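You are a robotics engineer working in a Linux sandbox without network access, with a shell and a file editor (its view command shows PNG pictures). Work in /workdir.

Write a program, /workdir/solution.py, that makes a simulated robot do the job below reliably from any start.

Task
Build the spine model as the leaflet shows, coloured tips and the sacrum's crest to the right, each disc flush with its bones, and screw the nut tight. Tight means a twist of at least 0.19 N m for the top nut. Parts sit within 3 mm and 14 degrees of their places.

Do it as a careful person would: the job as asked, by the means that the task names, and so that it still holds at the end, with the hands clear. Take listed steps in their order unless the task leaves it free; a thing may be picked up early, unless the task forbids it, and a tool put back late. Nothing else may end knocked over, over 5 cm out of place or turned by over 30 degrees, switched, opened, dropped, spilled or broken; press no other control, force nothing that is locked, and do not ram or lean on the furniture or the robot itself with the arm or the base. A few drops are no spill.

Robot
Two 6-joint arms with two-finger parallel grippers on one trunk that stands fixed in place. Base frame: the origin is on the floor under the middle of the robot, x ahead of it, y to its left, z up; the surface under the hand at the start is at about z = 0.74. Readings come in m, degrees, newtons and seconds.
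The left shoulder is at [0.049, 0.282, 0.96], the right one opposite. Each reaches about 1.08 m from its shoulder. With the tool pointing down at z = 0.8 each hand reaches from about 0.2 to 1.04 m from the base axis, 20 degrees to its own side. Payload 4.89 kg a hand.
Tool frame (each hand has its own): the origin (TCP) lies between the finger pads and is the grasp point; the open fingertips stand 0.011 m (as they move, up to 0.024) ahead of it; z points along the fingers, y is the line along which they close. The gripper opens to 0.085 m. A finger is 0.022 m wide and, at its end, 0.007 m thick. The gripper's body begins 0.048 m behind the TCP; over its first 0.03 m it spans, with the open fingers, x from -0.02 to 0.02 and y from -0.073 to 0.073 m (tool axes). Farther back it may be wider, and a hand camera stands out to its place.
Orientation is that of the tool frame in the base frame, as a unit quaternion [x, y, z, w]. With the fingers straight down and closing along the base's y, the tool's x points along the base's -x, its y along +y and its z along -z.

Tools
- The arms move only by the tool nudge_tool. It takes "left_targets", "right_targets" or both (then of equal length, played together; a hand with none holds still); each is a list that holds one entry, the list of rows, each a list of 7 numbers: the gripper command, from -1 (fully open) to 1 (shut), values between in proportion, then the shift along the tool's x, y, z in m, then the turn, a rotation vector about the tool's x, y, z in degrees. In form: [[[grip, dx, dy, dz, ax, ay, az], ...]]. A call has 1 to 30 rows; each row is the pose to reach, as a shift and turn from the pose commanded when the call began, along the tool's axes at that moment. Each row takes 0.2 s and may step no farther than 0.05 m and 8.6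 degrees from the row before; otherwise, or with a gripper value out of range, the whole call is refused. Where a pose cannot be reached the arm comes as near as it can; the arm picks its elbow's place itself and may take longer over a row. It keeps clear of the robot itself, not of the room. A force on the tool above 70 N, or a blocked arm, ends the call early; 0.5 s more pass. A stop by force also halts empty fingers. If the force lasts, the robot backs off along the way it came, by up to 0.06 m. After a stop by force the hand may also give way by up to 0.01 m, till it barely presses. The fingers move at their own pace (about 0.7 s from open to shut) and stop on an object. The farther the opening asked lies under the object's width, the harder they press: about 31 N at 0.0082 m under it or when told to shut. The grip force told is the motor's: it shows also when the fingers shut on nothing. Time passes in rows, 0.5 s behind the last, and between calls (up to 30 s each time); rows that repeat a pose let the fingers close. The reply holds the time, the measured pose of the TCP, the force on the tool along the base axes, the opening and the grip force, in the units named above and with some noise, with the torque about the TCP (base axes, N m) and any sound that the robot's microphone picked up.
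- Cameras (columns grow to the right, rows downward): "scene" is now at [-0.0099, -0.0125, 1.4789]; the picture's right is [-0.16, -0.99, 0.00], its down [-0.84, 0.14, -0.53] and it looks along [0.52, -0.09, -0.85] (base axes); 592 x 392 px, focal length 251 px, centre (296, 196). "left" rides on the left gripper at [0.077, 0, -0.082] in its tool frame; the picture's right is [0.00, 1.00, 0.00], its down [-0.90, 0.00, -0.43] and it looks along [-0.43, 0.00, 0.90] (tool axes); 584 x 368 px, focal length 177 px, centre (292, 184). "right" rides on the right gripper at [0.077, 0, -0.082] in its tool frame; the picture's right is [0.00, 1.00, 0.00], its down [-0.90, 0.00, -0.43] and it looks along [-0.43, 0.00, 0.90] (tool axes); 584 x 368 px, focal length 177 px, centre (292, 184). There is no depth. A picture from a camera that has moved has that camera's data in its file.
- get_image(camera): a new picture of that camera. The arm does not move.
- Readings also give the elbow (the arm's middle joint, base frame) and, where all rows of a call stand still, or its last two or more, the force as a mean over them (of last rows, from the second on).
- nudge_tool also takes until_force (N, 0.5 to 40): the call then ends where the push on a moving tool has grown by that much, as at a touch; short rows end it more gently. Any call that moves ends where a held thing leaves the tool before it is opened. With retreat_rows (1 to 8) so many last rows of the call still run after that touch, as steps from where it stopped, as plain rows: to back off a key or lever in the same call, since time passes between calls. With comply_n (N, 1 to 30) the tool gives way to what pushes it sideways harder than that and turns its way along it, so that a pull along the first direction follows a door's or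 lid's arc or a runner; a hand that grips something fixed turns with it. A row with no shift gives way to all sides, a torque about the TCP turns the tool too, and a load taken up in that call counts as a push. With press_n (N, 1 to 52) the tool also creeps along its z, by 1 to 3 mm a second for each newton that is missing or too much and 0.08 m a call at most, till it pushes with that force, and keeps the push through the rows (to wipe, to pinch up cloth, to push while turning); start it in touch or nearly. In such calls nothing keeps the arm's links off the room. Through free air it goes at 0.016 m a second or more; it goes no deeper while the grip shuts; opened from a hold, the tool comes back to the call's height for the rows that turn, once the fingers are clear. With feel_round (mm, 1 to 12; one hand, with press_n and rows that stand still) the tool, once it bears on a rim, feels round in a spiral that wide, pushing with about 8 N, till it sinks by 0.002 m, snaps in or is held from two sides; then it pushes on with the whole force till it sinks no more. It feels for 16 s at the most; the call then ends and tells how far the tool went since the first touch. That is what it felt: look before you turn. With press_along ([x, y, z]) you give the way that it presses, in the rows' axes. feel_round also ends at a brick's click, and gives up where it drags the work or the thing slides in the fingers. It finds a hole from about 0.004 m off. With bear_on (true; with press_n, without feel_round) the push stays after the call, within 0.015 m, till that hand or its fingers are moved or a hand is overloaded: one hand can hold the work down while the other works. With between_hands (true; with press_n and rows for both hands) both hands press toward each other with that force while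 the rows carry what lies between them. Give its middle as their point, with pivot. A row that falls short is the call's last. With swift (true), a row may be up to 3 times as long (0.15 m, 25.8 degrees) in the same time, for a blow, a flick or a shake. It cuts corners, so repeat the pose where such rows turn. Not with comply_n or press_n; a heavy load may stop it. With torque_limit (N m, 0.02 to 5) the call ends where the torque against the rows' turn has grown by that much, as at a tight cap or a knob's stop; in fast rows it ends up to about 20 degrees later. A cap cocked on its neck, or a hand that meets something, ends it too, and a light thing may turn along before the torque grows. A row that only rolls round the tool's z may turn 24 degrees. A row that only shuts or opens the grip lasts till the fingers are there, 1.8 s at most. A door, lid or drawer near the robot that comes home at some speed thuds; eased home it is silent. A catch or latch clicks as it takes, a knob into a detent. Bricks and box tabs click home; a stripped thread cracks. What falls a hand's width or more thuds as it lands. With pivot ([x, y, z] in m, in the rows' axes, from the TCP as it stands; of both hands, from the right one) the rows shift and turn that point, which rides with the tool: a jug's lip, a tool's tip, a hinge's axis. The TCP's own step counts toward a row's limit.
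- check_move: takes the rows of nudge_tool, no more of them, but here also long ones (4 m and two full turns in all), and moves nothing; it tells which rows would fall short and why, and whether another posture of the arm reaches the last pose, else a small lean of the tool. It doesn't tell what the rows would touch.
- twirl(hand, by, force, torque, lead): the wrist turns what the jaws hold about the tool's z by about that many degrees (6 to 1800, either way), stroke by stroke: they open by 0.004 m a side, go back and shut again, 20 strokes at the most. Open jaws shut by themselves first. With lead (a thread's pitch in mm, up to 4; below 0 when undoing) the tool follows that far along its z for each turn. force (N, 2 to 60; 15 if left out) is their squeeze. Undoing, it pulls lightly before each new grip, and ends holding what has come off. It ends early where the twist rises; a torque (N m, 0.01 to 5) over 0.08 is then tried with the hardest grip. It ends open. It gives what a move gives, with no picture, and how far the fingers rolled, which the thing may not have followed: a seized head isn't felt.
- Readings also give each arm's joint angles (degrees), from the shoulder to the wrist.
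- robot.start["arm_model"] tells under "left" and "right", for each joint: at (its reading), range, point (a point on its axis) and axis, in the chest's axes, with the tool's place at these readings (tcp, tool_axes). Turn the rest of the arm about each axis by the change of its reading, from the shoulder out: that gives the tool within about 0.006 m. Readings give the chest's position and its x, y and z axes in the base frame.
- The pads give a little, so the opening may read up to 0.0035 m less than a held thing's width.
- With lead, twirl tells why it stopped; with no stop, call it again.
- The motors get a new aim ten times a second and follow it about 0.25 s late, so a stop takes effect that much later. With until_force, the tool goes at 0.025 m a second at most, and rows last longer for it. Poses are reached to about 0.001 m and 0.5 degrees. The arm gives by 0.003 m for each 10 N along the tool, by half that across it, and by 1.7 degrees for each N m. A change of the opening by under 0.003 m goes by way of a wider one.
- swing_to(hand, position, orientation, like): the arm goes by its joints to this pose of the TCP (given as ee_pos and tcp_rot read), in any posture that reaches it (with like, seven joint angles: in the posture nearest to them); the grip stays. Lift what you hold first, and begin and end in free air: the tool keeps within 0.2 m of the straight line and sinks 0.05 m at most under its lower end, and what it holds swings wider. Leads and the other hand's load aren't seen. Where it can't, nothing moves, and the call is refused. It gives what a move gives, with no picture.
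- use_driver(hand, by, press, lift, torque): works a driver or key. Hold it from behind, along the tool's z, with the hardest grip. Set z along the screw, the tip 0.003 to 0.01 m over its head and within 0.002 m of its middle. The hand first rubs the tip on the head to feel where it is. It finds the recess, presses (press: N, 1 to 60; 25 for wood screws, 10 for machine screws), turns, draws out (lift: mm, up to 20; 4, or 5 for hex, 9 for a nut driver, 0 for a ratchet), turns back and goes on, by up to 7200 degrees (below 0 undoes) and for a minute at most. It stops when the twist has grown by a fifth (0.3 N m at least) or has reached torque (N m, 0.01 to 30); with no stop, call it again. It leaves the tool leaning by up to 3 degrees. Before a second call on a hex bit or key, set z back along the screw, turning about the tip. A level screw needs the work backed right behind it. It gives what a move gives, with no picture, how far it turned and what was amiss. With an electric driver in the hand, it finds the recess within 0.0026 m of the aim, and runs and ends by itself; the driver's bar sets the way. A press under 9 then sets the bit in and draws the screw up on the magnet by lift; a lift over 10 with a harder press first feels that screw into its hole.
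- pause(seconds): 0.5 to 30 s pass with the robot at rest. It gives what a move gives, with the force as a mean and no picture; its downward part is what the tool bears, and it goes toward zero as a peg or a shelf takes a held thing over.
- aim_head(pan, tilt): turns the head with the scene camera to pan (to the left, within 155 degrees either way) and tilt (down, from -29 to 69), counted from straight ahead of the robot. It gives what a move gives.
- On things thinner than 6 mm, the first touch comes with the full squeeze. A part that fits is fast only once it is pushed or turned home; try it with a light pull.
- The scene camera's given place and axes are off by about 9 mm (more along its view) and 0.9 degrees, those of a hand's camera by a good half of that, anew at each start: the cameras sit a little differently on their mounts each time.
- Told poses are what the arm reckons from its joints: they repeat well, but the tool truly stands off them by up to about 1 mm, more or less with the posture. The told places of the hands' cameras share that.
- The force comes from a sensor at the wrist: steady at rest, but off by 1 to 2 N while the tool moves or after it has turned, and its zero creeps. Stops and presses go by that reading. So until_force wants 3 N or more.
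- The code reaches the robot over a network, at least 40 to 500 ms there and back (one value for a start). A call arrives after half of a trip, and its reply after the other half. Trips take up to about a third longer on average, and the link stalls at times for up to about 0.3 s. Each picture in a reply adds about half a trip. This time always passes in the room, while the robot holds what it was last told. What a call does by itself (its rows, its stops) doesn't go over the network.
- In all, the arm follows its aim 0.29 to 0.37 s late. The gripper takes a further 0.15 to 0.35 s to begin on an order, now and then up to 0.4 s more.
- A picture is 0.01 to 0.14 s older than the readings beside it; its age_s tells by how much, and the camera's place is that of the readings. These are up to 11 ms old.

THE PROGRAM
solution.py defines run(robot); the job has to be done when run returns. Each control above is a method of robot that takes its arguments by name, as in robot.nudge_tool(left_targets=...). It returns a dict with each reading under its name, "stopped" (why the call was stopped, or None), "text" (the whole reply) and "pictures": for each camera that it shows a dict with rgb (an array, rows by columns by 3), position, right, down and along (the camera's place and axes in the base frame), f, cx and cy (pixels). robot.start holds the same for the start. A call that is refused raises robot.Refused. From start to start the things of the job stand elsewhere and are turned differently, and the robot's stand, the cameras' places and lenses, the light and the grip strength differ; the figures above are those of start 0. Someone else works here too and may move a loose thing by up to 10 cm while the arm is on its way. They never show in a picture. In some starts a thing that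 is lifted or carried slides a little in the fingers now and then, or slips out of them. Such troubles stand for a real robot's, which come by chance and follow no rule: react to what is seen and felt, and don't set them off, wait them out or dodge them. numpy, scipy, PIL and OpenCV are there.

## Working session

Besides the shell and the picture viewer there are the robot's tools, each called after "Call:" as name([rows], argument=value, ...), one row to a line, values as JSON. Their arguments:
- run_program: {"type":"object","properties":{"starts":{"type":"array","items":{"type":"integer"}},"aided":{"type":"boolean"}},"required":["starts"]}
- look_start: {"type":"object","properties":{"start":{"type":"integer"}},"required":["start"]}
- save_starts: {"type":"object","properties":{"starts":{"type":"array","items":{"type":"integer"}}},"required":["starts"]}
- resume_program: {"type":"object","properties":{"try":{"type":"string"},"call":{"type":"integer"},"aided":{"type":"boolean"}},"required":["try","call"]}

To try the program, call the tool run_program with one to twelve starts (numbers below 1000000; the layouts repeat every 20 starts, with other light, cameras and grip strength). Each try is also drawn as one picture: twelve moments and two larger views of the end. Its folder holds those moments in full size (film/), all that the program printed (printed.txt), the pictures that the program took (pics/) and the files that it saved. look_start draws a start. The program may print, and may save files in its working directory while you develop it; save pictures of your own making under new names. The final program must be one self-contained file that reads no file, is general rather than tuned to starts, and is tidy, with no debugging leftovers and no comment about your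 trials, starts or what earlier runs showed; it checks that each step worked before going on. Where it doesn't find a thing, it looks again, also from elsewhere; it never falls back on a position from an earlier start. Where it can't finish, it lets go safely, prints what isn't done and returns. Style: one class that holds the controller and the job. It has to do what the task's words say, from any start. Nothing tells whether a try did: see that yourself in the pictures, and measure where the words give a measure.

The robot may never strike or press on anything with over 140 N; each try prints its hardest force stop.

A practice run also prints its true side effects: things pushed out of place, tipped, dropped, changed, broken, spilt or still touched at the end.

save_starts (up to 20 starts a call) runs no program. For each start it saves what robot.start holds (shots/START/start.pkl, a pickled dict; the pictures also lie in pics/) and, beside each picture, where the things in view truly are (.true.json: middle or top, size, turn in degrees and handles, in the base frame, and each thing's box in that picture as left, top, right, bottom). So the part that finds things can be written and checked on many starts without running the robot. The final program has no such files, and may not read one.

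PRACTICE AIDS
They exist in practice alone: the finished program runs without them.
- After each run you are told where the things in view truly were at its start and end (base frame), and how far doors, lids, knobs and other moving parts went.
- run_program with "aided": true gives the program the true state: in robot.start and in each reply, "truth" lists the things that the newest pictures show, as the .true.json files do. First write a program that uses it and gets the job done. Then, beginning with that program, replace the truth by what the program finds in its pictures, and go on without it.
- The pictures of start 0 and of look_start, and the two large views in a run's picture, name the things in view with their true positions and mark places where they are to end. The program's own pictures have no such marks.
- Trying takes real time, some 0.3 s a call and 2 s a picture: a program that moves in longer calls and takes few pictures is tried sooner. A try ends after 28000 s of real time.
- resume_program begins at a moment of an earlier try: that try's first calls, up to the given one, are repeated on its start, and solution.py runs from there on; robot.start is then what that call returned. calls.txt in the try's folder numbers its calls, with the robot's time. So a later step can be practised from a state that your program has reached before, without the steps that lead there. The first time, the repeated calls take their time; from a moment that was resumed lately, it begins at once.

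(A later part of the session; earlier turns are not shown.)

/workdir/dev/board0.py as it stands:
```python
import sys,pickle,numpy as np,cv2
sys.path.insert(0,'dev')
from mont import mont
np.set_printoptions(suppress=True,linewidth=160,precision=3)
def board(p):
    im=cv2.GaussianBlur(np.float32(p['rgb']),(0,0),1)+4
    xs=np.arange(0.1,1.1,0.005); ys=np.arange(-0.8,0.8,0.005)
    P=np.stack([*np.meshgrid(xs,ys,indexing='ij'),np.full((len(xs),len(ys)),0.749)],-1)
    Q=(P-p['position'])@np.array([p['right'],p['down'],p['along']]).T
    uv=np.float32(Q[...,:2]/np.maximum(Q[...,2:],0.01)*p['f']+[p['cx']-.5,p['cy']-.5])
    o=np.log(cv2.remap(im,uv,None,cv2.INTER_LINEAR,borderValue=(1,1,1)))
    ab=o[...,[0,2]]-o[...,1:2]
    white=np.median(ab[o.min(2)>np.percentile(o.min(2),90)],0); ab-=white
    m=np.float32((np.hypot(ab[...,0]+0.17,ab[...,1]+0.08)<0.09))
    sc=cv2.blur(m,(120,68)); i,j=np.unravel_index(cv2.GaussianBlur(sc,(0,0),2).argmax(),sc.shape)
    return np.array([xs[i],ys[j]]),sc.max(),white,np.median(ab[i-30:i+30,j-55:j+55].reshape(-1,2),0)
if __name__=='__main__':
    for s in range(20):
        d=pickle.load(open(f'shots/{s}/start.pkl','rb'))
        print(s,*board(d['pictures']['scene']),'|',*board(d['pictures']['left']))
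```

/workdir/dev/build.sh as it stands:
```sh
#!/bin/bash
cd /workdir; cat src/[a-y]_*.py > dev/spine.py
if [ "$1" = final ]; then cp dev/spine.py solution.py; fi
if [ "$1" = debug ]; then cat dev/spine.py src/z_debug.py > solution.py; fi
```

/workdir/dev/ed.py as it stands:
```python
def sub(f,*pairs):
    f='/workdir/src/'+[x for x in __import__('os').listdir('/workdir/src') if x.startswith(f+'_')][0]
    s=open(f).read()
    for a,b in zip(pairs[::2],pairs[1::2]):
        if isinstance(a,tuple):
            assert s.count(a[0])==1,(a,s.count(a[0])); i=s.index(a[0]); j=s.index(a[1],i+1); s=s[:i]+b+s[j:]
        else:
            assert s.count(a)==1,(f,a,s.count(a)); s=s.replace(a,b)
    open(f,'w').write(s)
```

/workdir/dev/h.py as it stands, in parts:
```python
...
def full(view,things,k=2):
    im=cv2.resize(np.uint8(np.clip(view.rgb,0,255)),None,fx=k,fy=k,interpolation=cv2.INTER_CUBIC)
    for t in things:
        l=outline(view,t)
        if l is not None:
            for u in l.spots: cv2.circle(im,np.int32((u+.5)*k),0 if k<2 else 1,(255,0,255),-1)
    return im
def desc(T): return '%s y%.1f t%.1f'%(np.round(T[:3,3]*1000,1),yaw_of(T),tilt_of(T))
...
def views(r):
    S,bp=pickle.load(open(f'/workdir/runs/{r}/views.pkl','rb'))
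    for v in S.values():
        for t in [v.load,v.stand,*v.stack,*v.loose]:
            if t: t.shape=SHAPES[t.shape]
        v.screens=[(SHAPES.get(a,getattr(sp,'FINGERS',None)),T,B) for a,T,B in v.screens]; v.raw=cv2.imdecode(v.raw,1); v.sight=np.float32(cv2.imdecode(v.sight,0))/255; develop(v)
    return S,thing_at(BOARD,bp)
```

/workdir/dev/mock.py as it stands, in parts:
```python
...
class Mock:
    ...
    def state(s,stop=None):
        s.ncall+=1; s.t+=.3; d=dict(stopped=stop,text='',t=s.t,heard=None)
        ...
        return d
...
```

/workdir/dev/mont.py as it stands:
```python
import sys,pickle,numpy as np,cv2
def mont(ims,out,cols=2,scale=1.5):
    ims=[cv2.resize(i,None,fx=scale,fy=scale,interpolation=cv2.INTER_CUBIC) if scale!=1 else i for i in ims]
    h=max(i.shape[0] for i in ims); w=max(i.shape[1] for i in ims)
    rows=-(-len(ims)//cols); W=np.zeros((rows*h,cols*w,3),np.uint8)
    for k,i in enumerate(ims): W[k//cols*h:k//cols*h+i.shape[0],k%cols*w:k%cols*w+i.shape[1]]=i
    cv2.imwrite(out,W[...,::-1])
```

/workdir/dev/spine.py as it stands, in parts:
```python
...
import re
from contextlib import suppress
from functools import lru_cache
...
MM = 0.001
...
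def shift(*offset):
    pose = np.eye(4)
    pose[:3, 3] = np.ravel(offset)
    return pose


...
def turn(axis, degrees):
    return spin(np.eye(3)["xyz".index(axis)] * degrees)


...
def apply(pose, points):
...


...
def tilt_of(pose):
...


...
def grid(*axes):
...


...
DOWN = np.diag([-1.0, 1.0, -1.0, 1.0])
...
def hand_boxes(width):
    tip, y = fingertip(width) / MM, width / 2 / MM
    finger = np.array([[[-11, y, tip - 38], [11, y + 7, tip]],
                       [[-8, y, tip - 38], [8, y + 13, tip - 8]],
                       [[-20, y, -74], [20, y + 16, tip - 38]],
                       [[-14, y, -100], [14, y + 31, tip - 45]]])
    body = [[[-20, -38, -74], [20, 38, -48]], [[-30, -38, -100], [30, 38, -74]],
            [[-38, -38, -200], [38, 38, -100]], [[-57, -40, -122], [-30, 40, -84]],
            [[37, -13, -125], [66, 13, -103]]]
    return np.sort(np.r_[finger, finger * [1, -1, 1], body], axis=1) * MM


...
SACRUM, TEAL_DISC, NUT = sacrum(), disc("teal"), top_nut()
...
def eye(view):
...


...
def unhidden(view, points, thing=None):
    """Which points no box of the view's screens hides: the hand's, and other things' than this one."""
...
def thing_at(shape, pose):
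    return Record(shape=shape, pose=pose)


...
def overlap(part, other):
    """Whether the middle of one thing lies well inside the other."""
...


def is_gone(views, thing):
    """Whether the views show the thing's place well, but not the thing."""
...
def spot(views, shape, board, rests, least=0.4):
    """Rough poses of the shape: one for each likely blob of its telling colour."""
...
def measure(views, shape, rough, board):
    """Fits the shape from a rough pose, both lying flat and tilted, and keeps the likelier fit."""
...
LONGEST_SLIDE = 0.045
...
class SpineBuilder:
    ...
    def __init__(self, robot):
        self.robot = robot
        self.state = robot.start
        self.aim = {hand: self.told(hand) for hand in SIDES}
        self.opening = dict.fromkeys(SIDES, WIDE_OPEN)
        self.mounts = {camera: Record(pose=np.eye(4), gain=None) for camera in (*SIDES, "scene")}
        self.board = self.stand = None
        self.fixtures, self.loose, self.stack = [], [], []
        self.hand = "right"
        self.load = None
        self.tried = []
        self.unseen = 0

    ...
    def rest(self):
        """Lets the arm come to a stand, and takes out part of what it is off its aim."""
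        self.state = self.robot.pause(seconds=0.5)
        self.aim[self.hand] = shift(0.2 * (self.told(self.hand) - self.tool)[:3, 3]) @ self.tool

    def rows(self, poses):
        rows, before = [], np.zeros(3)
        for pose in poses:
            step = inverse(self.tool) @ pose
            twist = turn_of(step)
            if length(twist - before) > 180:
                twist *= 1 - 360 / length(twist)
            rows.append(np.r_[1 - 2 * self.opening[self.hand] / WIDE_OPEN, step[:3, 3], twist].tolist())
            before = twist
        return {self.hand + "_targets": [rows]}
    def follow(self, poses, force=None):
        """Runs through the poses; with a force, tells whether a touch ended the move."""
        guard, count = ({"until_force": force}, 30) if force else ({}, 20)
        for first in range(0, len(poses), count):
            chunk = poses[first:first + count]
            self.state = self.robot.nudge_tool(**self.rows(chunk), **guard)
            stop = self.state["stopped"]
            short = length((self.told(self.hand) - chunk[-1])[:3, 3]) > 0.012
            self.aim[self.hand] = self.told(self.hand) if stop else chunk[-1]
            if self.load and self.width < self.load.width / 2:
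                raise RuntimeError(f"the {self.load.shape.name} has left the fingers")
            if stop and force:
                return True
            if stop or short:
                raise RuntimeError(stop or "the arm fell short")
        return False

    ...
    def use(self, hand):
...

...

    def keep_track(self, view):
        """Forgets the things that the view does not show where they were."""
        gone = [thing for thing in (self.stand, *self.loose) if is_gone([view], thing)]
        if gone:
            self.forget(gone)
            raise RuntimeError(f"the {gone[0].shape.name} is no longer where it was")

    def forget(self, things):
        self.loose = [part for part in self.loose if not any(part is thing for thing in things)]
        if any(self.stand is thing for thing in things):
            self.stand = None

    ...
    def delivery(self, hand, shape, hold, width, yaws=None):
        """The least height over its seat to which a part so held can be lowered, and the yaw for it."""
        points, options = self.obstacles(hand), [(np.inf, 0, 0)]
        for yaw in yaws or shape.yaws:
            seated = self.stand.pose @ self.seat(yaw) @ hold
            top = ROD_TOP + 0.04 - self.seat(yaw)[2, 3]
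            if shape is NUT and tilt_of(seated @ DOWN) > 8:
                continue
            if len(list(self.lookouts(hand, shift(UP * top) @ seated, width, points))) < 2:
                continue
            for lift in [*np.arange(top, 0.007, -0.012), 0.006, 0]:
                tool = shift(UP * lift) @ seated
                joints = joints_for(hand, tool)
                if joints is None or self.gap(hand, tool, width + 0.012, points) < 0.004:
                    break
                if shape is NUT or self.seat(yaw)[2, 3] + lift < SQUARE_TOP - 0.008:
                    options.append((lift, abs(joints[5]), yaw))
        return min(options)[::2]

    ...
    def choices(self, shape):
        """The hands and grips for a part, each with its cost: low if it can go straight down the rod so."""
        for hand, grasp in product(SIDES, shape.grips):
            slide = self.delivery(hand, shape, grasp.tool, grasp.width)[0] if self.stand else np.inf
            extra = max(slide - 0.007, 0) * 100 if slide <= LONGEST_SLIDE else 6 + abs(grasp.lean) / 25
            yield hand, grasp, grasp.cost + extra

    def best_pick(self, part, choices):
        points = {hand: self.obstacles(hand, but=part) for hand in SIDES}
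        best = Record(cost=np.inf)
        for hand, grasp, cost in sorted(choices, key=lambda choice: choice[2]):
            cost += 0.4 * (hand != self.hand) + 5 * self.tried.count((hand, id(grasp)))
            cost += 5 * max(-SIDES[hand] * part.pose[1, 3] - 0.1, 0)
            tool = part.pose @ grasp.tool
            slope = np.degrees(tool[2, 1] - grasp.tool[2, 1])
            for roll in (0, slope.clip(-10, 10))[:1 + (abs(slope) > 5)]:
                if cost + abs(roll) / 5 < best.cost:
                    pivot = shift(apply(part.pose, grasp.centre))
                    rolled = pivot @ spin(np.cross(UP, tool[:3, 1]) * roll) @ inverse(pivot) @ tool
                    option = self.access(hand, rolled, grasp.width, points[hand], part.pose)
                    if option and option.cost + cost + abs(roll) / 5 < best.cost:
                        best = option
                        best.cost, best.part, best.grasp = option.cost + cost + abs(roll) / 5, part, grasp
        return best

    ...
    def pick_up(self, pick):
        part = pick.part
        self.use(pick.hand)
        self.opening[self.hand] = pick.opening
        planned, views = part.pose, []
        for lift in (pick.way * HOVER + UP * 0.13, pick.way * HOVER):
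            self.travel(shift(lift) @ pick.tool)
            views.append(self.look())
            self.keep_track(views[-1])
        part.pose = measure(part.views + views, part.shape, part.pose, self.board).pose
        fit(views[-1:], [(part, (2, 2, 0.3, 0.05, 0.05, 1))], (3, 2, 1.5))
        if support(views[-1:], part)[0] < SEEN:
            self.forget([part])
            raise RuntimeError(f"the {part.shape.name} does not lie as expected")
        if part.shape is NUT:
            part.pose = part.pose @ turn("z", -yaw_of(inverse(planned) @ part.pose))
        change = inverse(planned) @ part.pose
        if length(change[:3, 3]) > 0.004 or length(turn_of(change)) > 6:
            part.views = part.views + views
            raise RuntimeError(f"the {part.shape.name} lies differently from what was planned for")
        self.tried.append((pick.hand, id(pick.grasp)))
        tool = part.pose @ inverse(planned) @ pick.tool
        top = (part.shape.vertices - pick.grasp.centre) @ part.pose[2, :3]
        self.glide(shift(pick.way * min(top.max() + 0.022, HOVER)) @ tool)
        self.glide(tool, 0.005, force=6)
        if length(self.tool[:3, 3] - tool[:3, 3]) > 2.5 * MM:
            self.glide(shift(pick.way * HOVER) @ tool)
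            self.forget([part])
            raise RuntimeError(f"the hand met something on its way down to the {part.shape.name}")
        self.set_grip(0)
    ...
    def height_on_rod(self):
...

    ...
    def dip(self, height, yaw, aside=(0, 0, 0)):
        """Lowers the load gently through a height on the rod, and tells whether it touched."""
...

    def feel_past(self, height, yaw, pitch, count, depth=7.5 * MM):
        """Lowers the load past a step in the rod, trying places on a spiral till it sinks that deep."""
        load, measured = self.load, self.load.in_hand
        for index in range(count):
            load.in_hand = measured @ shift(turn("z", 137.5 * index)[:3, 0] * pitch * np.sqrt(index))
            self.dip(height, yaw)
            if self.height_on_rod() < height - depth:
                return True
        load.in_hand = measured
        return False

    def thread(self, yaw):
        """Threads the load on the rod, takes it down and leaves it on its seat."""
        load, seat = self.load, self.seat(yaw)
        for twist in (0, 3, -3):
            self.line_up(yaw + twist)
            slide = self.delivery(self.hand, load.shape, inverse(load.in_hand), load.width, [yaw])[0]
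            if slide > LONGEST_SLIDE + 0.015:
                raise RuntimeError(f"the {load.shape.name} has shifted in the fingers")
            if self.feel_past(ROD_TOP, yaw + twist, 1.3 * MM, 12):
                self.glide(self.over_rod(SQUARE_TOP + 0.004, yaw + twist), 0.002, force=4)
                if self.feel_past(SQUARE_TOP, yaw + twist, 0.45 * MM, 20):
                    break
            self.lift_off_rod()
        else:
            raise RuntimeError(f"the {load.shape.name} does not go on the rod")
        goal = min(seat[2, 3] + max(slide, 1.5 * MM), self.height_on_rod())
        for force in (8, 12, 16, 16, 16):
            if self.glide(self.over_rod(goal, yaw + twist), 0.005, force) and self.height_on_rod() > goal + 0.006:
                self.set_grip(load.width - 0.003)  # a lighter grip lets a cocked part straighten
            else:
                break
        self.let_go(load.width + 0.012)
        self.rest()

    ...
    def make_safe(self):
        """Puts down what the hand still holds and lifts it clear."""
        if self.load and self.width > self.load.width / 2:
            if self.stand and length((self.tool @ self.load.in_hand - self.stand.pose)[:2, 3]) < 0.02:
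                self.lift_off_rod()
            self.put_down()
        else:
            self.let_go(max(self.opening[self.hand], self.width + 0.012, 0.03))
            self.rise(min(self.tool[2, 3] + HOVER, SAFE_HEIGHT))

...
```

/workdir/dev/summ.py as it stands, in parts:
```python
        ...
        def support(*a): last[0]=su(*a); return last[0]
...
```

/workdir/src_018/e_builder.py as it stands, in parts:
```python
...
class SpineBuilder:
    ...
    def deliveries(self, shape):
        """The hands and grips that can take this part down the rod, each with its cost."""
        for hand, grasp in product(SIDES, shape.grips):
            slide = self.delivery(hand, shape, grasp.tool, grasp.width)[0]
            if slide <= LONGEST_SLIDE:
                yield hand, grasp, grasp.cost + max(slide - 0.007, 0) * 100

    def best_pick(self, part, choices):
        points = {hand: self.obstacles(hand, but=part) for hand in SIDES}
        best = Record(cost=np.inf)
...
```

```bash
cd /workdir/dev && cat > mc.py <<'E'
import numpy as np
rng=np.random.default_rng(0)
def trial(mode,sig,tol,**k):
    h=rng.normal(size=2)*sig; b=rng.normal(size=2)*.4; c=np.zeros(2); G=[np.zeros(2)]
    P=np.stack(np.meshgrid(*[np.arange(-3,3.01,.15)]*2),-1).reshape(-1,2); doubt=(P**2).sum(1)/2
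    for i in range(20):
        s=np.array([np.cos(2.4*i),np.sin(2.4*i)])*k.get('pitch',0)*i**k.get('pw',.5)
        p=P[doubt.argmin()] if mode=='bayes' else c+s
        e=h-p+rng.normal(size=2)*.2
        if abs(e).max()<tol: return i+1
        F=np.clip(.6*e+3*np.sign(e)*np.maximum(abs(e)-1.3,0),-3.3,3.3)+b+rng.normal(size=2)*.5
        if mode=='int': c=c+k['g']*F
        if mode=='mean': G.append(p+k['g']*F); c=np.mean(G,0)
        if mode=='bayes': doubt=doubt+1.5*np.exp(-((P-p)**2).sum(1)/.45**2)+(((P-p)*1.3-F)**2).sum(1)/2/k['n']**2
    return 40
for mode,k in [('int',dict(pitch=.45,g=0)),('int',dict(pitch=.3,g=.15)),('int',dict(pitch=.2,g=.2)),('int',dict(pitch=.2,g=.3)),('int',dict(pitch=.15,g=.25)),('int',dict(pitch=.1,g=.3)),('mean',dict(pitch=.2,g=.8)),('bayes',dict(n=1.5)),('bayes',dict(n=2.5))]:
    print(mode,k,[('%.1f'%np.mean(x),'%.3f'%np.mean(x==40)) for sig,tol in [(.5,.5),(.5,.25),(1.3,.5),(1.3,.25)] for x in [np.array([trial(mode,sig,tol,**k) for _ in range(600)])]])
E
python mc.py
```

```text
int {'pitch': 0.45, 'g': 0} [('4.6', '0.045'), ('23.3', '0.542'), ('18.1', '0.308'), ('31.5', '0.735')]
int {'pitch': 0.3, 'g': 0.15} [('3.0', '0.007'), ('19.6', '0.428'), ('8.9', '0.080'), ('26.1', '0.578')]
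int {'pitch': 0.2, 'g': 0.2} [('3.1', '0.003'), ('13.0', '0.207'), ('6.9', '0.005'), ('19.4', '0.325')]
int {'pitch': 0.2, 'g': 0.3} [('3.1', '0.005'), ('13.4', '0.217'), ('6.2', '0.013'), ('18.5', '0.322')]
int {'pitch': 0.15, 'g': 0.25} [('3.4', '0.008'), ('12.5', '0.180'), ('7.1', '0.023'), ('19.6', '0.330')]
int {'pitch': 0.1, 'g': 0.3} [('4.5', '0.045'), ('14.3', '0.255'), ('7.5', '0.043'), ('19.0', '0.318')]
mean {'pitch': 0.2, 'g': 0.8} [('3.7', '0.017'), ('12.6', '0.187'), ('6.3', '0.017'), ('18.6', '0.300')]
bayes {'n': 1.5} [('3.2', '0.012'), ('14.2', '0.225'), ('6.0', '0.037'), ('16.6', '0.268')]
bayes {'n': 2.5} [('2.8', '0.000'), ('14.7', '0.223'), ('6.3', '0.015'), ('18.5', '0.287')]
```

```bash
cd /workdir/dev && export OMP_NUM_THREADS=1; cat > d4.py <<'E'
from h import *
ims=[]
def sight(view,boxes):
    view.screens=[(None,view.tool,boxes)]
    rows, columns = view.raw.shape[:2]
    rays = (grid(np.arange(rows), np.arange(columns))[..., ::-1] - view.centre) / view.focal
    return unhidden(view, apply(eye(view), np.insert(rays, 2, 1, axis=2).reshape(-1, 3))).reshape(rows,columns)
for r in ('019_start17','019_start10'):
  S,board=views(r)
  for w in (.085,.068,.053,.033):
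    v=min([v for k,v in S.items() if v.w and k>60],key=lambda v:abs(v.w-w)-v.rgb[250:].mean()*2e-5); im=np.uint8(np.clip(255*(v.rgb/255)**.6,0,255)).copy()
    B=hand_boxes(round(v.w,3))[:9]
    for b,c in ((B,(255,0,255)),(B+np.array([-1,1])[:,None]*np.array([2,2,1])*MM*np.array([0,0,1,1,0,0,1,1,1])[:,None,None]*2,(0,255,0))):
        cv2.drawContours(im,cv2.findContours(np.uint8(~sight(v,b)),cv2.RETR_LIST,cv2.CHAIN_APPROX_NONE)[0],-1,c,1)
    ims.append(im[150:])
mont(ims,'/tmp/m.png',2,1.3)
E
python d4.py
```

```text
(no output)
```

View /tmp/m.png

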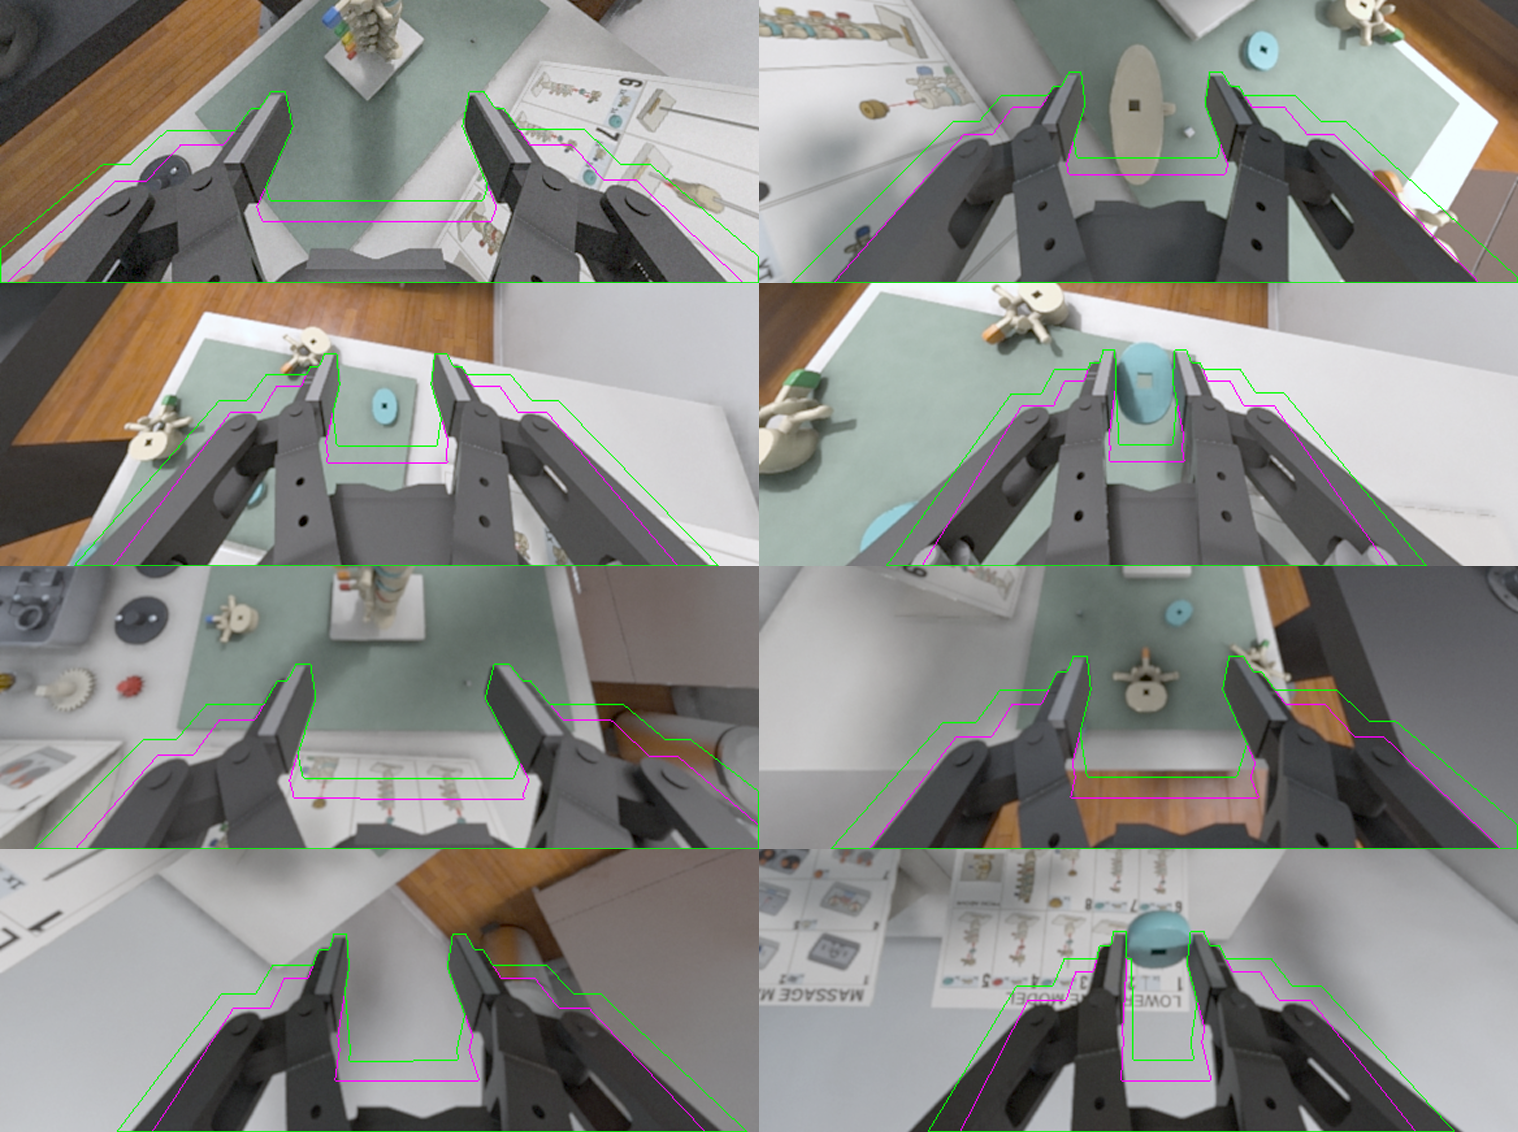

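```bash
cd /workdir/dev && cat > e7.py <<'E'
from ed import sub
sub('a','from contextlib','from collections import Counter\nfrom contextlib')
sub('b','''[14, y + 31, tip - 45]]])''','''[14, y + 31, tip - 45]],
                       [[-14, y, -100], [14, 63 + y / 4, tip - 76]]])''')
sub('d','return Record(shape=shape, pose=pose)','return Record(shape=shape, pose=pose, doubted=False)')
sub('e','[:9]))','[:11]))','self.tried = []','self.tried = Counter()',
'5 * self.tried.count((hand, id(grasp)))','self.tried[hand, id(grasp)]',
'''        self.tried.append((pick.hand, id(pick.grasp)))
''','''        self.tried[pick.hand, id(pick.grasp)] += 2
''',
'''        self.use(pick.hand)
''','''        self.tried[pick.hand, id(pick.grasp)] += 2
        self.use(pick.hand)
''',
('    def keep_track(','    def forget('),'''    def keep_track(self, view):
        """Calls for a new look round, once for each thing, if the view does not show it where it was."""
        for thing in (self.stand, *self.loose):
            if not thing.doubted and is_gone([view], thing):
                thing.doubted, self.unseen = True, -1
                raise RuntimeError(f"the {thing.shape.name} is not seen where it was")

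''',
'''[:3, 3]) @ self.tool

    def rows''','''[:3, 3]) @ self.tool
        self.check_grip()

    def holds_load(self):
        return self.load and self.width > self.load.width / 2

    def check_grip(self):
        if self.load and not self.holds_load():
            raise RuntimeError(f"the {self.load.shape.name} has left the fingers")

    def rows''',
'''            if self.load and self.width < self.load.width / 2:
                raise RuntimeError(f"the {self.load.shape.name} has left the fingers")
''','''            self.check_grip()
''',
'if self.load and self.width > self.load.width / 2:','if self.holds_load():',
'if shape is NUT and tilt_of(seated @ DOWN) > 8:','if seated[2, 0] < -0.55 or shape is NUT and tilt_of(seated @ DOWN) > 8:',
'''            extra = max(slide - 0.007, 0) * 100 if slide <= LONGEST_SLIDE else 6 + abs(grasp.lean) / 25
            yield hand, grasp, grasp.cost + extra
''','''            if slide <= LONGEST_SLIDE:
                yield hand, grasp, grasp.cost + max(slide - 0.007, 0) * 100 + 2 * (grasp.lean < 0)
            else:
                yield hand, grasp, grasp.cost + 6 + abs(grasp.lean) / 25
''',
('    def feel_past(','    def thread'),'''    def feel_past(self, height, yaw, pitch, count, depth=7.5 * MM, give=0.0):
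        """Lowers the load past a step in the rod, trying places on a spiral till it sinks that deep.

        After each miss the spiral's middle gives way to the side force, by so much for each newton."""
        load, measured, middle = self.load, self.load.in_hand, np.zeros(3)
        for index in range(count):
            load.in_hand = measured @ shift(turn("z", 137.5 * index)[:3, 0] * pitch * np.sqrt(index) - middle)
            self.dip(height, yaw)
            if self.height_on_rod() < height - depth:
                return True
            force = np.clip(self.state[self.hand + "_ft_force"], -3, 3) * [1, 1, 0]
            middle += give * force @ (self.tool @ measured)[:3, :3]
        load.in_hand = measured
        return False

''',
'yaw + twist, 0.45 * MM, 20)','yaw + twist, 0.25 * MM, 20, give=0.25 * MM)')
E
python e7.py && ./build.sh debug; export OMP_NUM_THREADS=1; cat > f4.py <<'E'
from h import *
S,board=views('019_start19'); K=[k for k in S if 'look_round' in S[k].who and 'survey' not in S[k].who and k<240]; ims=[]
print(K,{k:desc(t.pose) for k in S if 220<k<250 for t in S[k].loose if t.shape is SACRUM})
for i in range(0,len(K),12):
    V=[S[k] for k in K[i:i+12]]; sh=SACRUM; F=[]; known=[V[-1].stand,*V[-1].loose]
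    print({(tuple(t['centre']),t['yaw'],t['tilt']) for v in V for t in v.truth if 'sacrum' in t['name']})
    for rough in spot(V,sh,board,[np.eye(4),*sh.rests]):
        if not any(overlap(thing_at(sh,rough),o) for o in known): F.append(measure(V,sh,rough,board)); F[-1].rough=rough
    F.sort(key=lambda t:-t.score); print(len(F),' | '.join('%.2f %s (%.0f)'%(t.score,desc(t.pose),tilt_of(t.rough)) for t in F[:3]),[('%.2f'%support([v],F[0])[0],support([v],F[0])[1]) for v in V])
    if i==0: ims=[full(v,[F[0]],1) for v in V[:8]]
mont(ims,'/tmp/m.png',2,1)
E
python f4.py
```

```text
[81, 85, 89, 93, 97, 101, 107, 111, 115, 119, 123, 127, 131, 135, 139, 143, 147, 151, 157, 161, 165, 169, 173, 177, 181, 185, 189, 193, 197, 201, 207, 211, 215, 219, 223, 227] {232: '[689.3  41.1 761.3] y60.0 t81.5', 236: '[689.3  41.1 761.3] y60.0 t81.5', 242: '[689.6  40.3 763. ] y57.5 t87.2', 246: '[689.6  40.3 763. ] y57.5 t87.2'}
{((0.672, 0.016, 0.771), 90.0, 84)}
12 0.32 [677.9  11.  807.9] y-151.0 t162.4 (164) | 0.28 [688.6  42.1 764.7] y-99.6 t64.2 (64) | 0.20 [773.  -38.6 740.2] y129.1 t0.0 (16) [('0.38', 70), ('0.50', 10), ('0.40', 18), ('0.31', 119), ('0.32', 27), ('0.40', 97), ('0.42', 90), ('0.56', 12), ('0.06', 26), ('0.33', 146), ('0.28', 49), ('0.41', 129)]
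{((0.672, 0.016, 0.771), 90.0, 84)}
8 0.38 [677.2   7.2 806.3] y-174.8 t159.5 (168) | 0.31 [690.   39.2 762. ] y-113.0 t67.8 (67) | 0.27 [795.9   2.  784.8] y44.2 t81.1 (66) [('0.43', 84), ('0.58', 33), ('0.11', 13), ('0.45', 130), ('0.00', 0), ('0.48', 101), ('0.56', 64), ('0.52', 30), ('0.00', 0), ('0.46', 95), ('0.00', 0), ('0.47', 70)]
{((0.672, 0.016, 0.771), 90.0, 84)}
15 0.58 [689.3  41.1 761.3] y60.0 t81.5 (70) | 0.39 [678.    9.8 807.2] y172.5 t160.8 (160) | 0.38 [689.1  40.3 761.1] y-109.5 t62.9 (58) [('0.86', 49), ('0.76', 62), ('0.85', 52), ('0.81', 67), ('0.84', 73), ('0.83', 59), ('0.72', 50), ('0.54', 69), ('0.56', 79), ('0.59', 72), ('0.59', 77), ('0.68', 66)]
```

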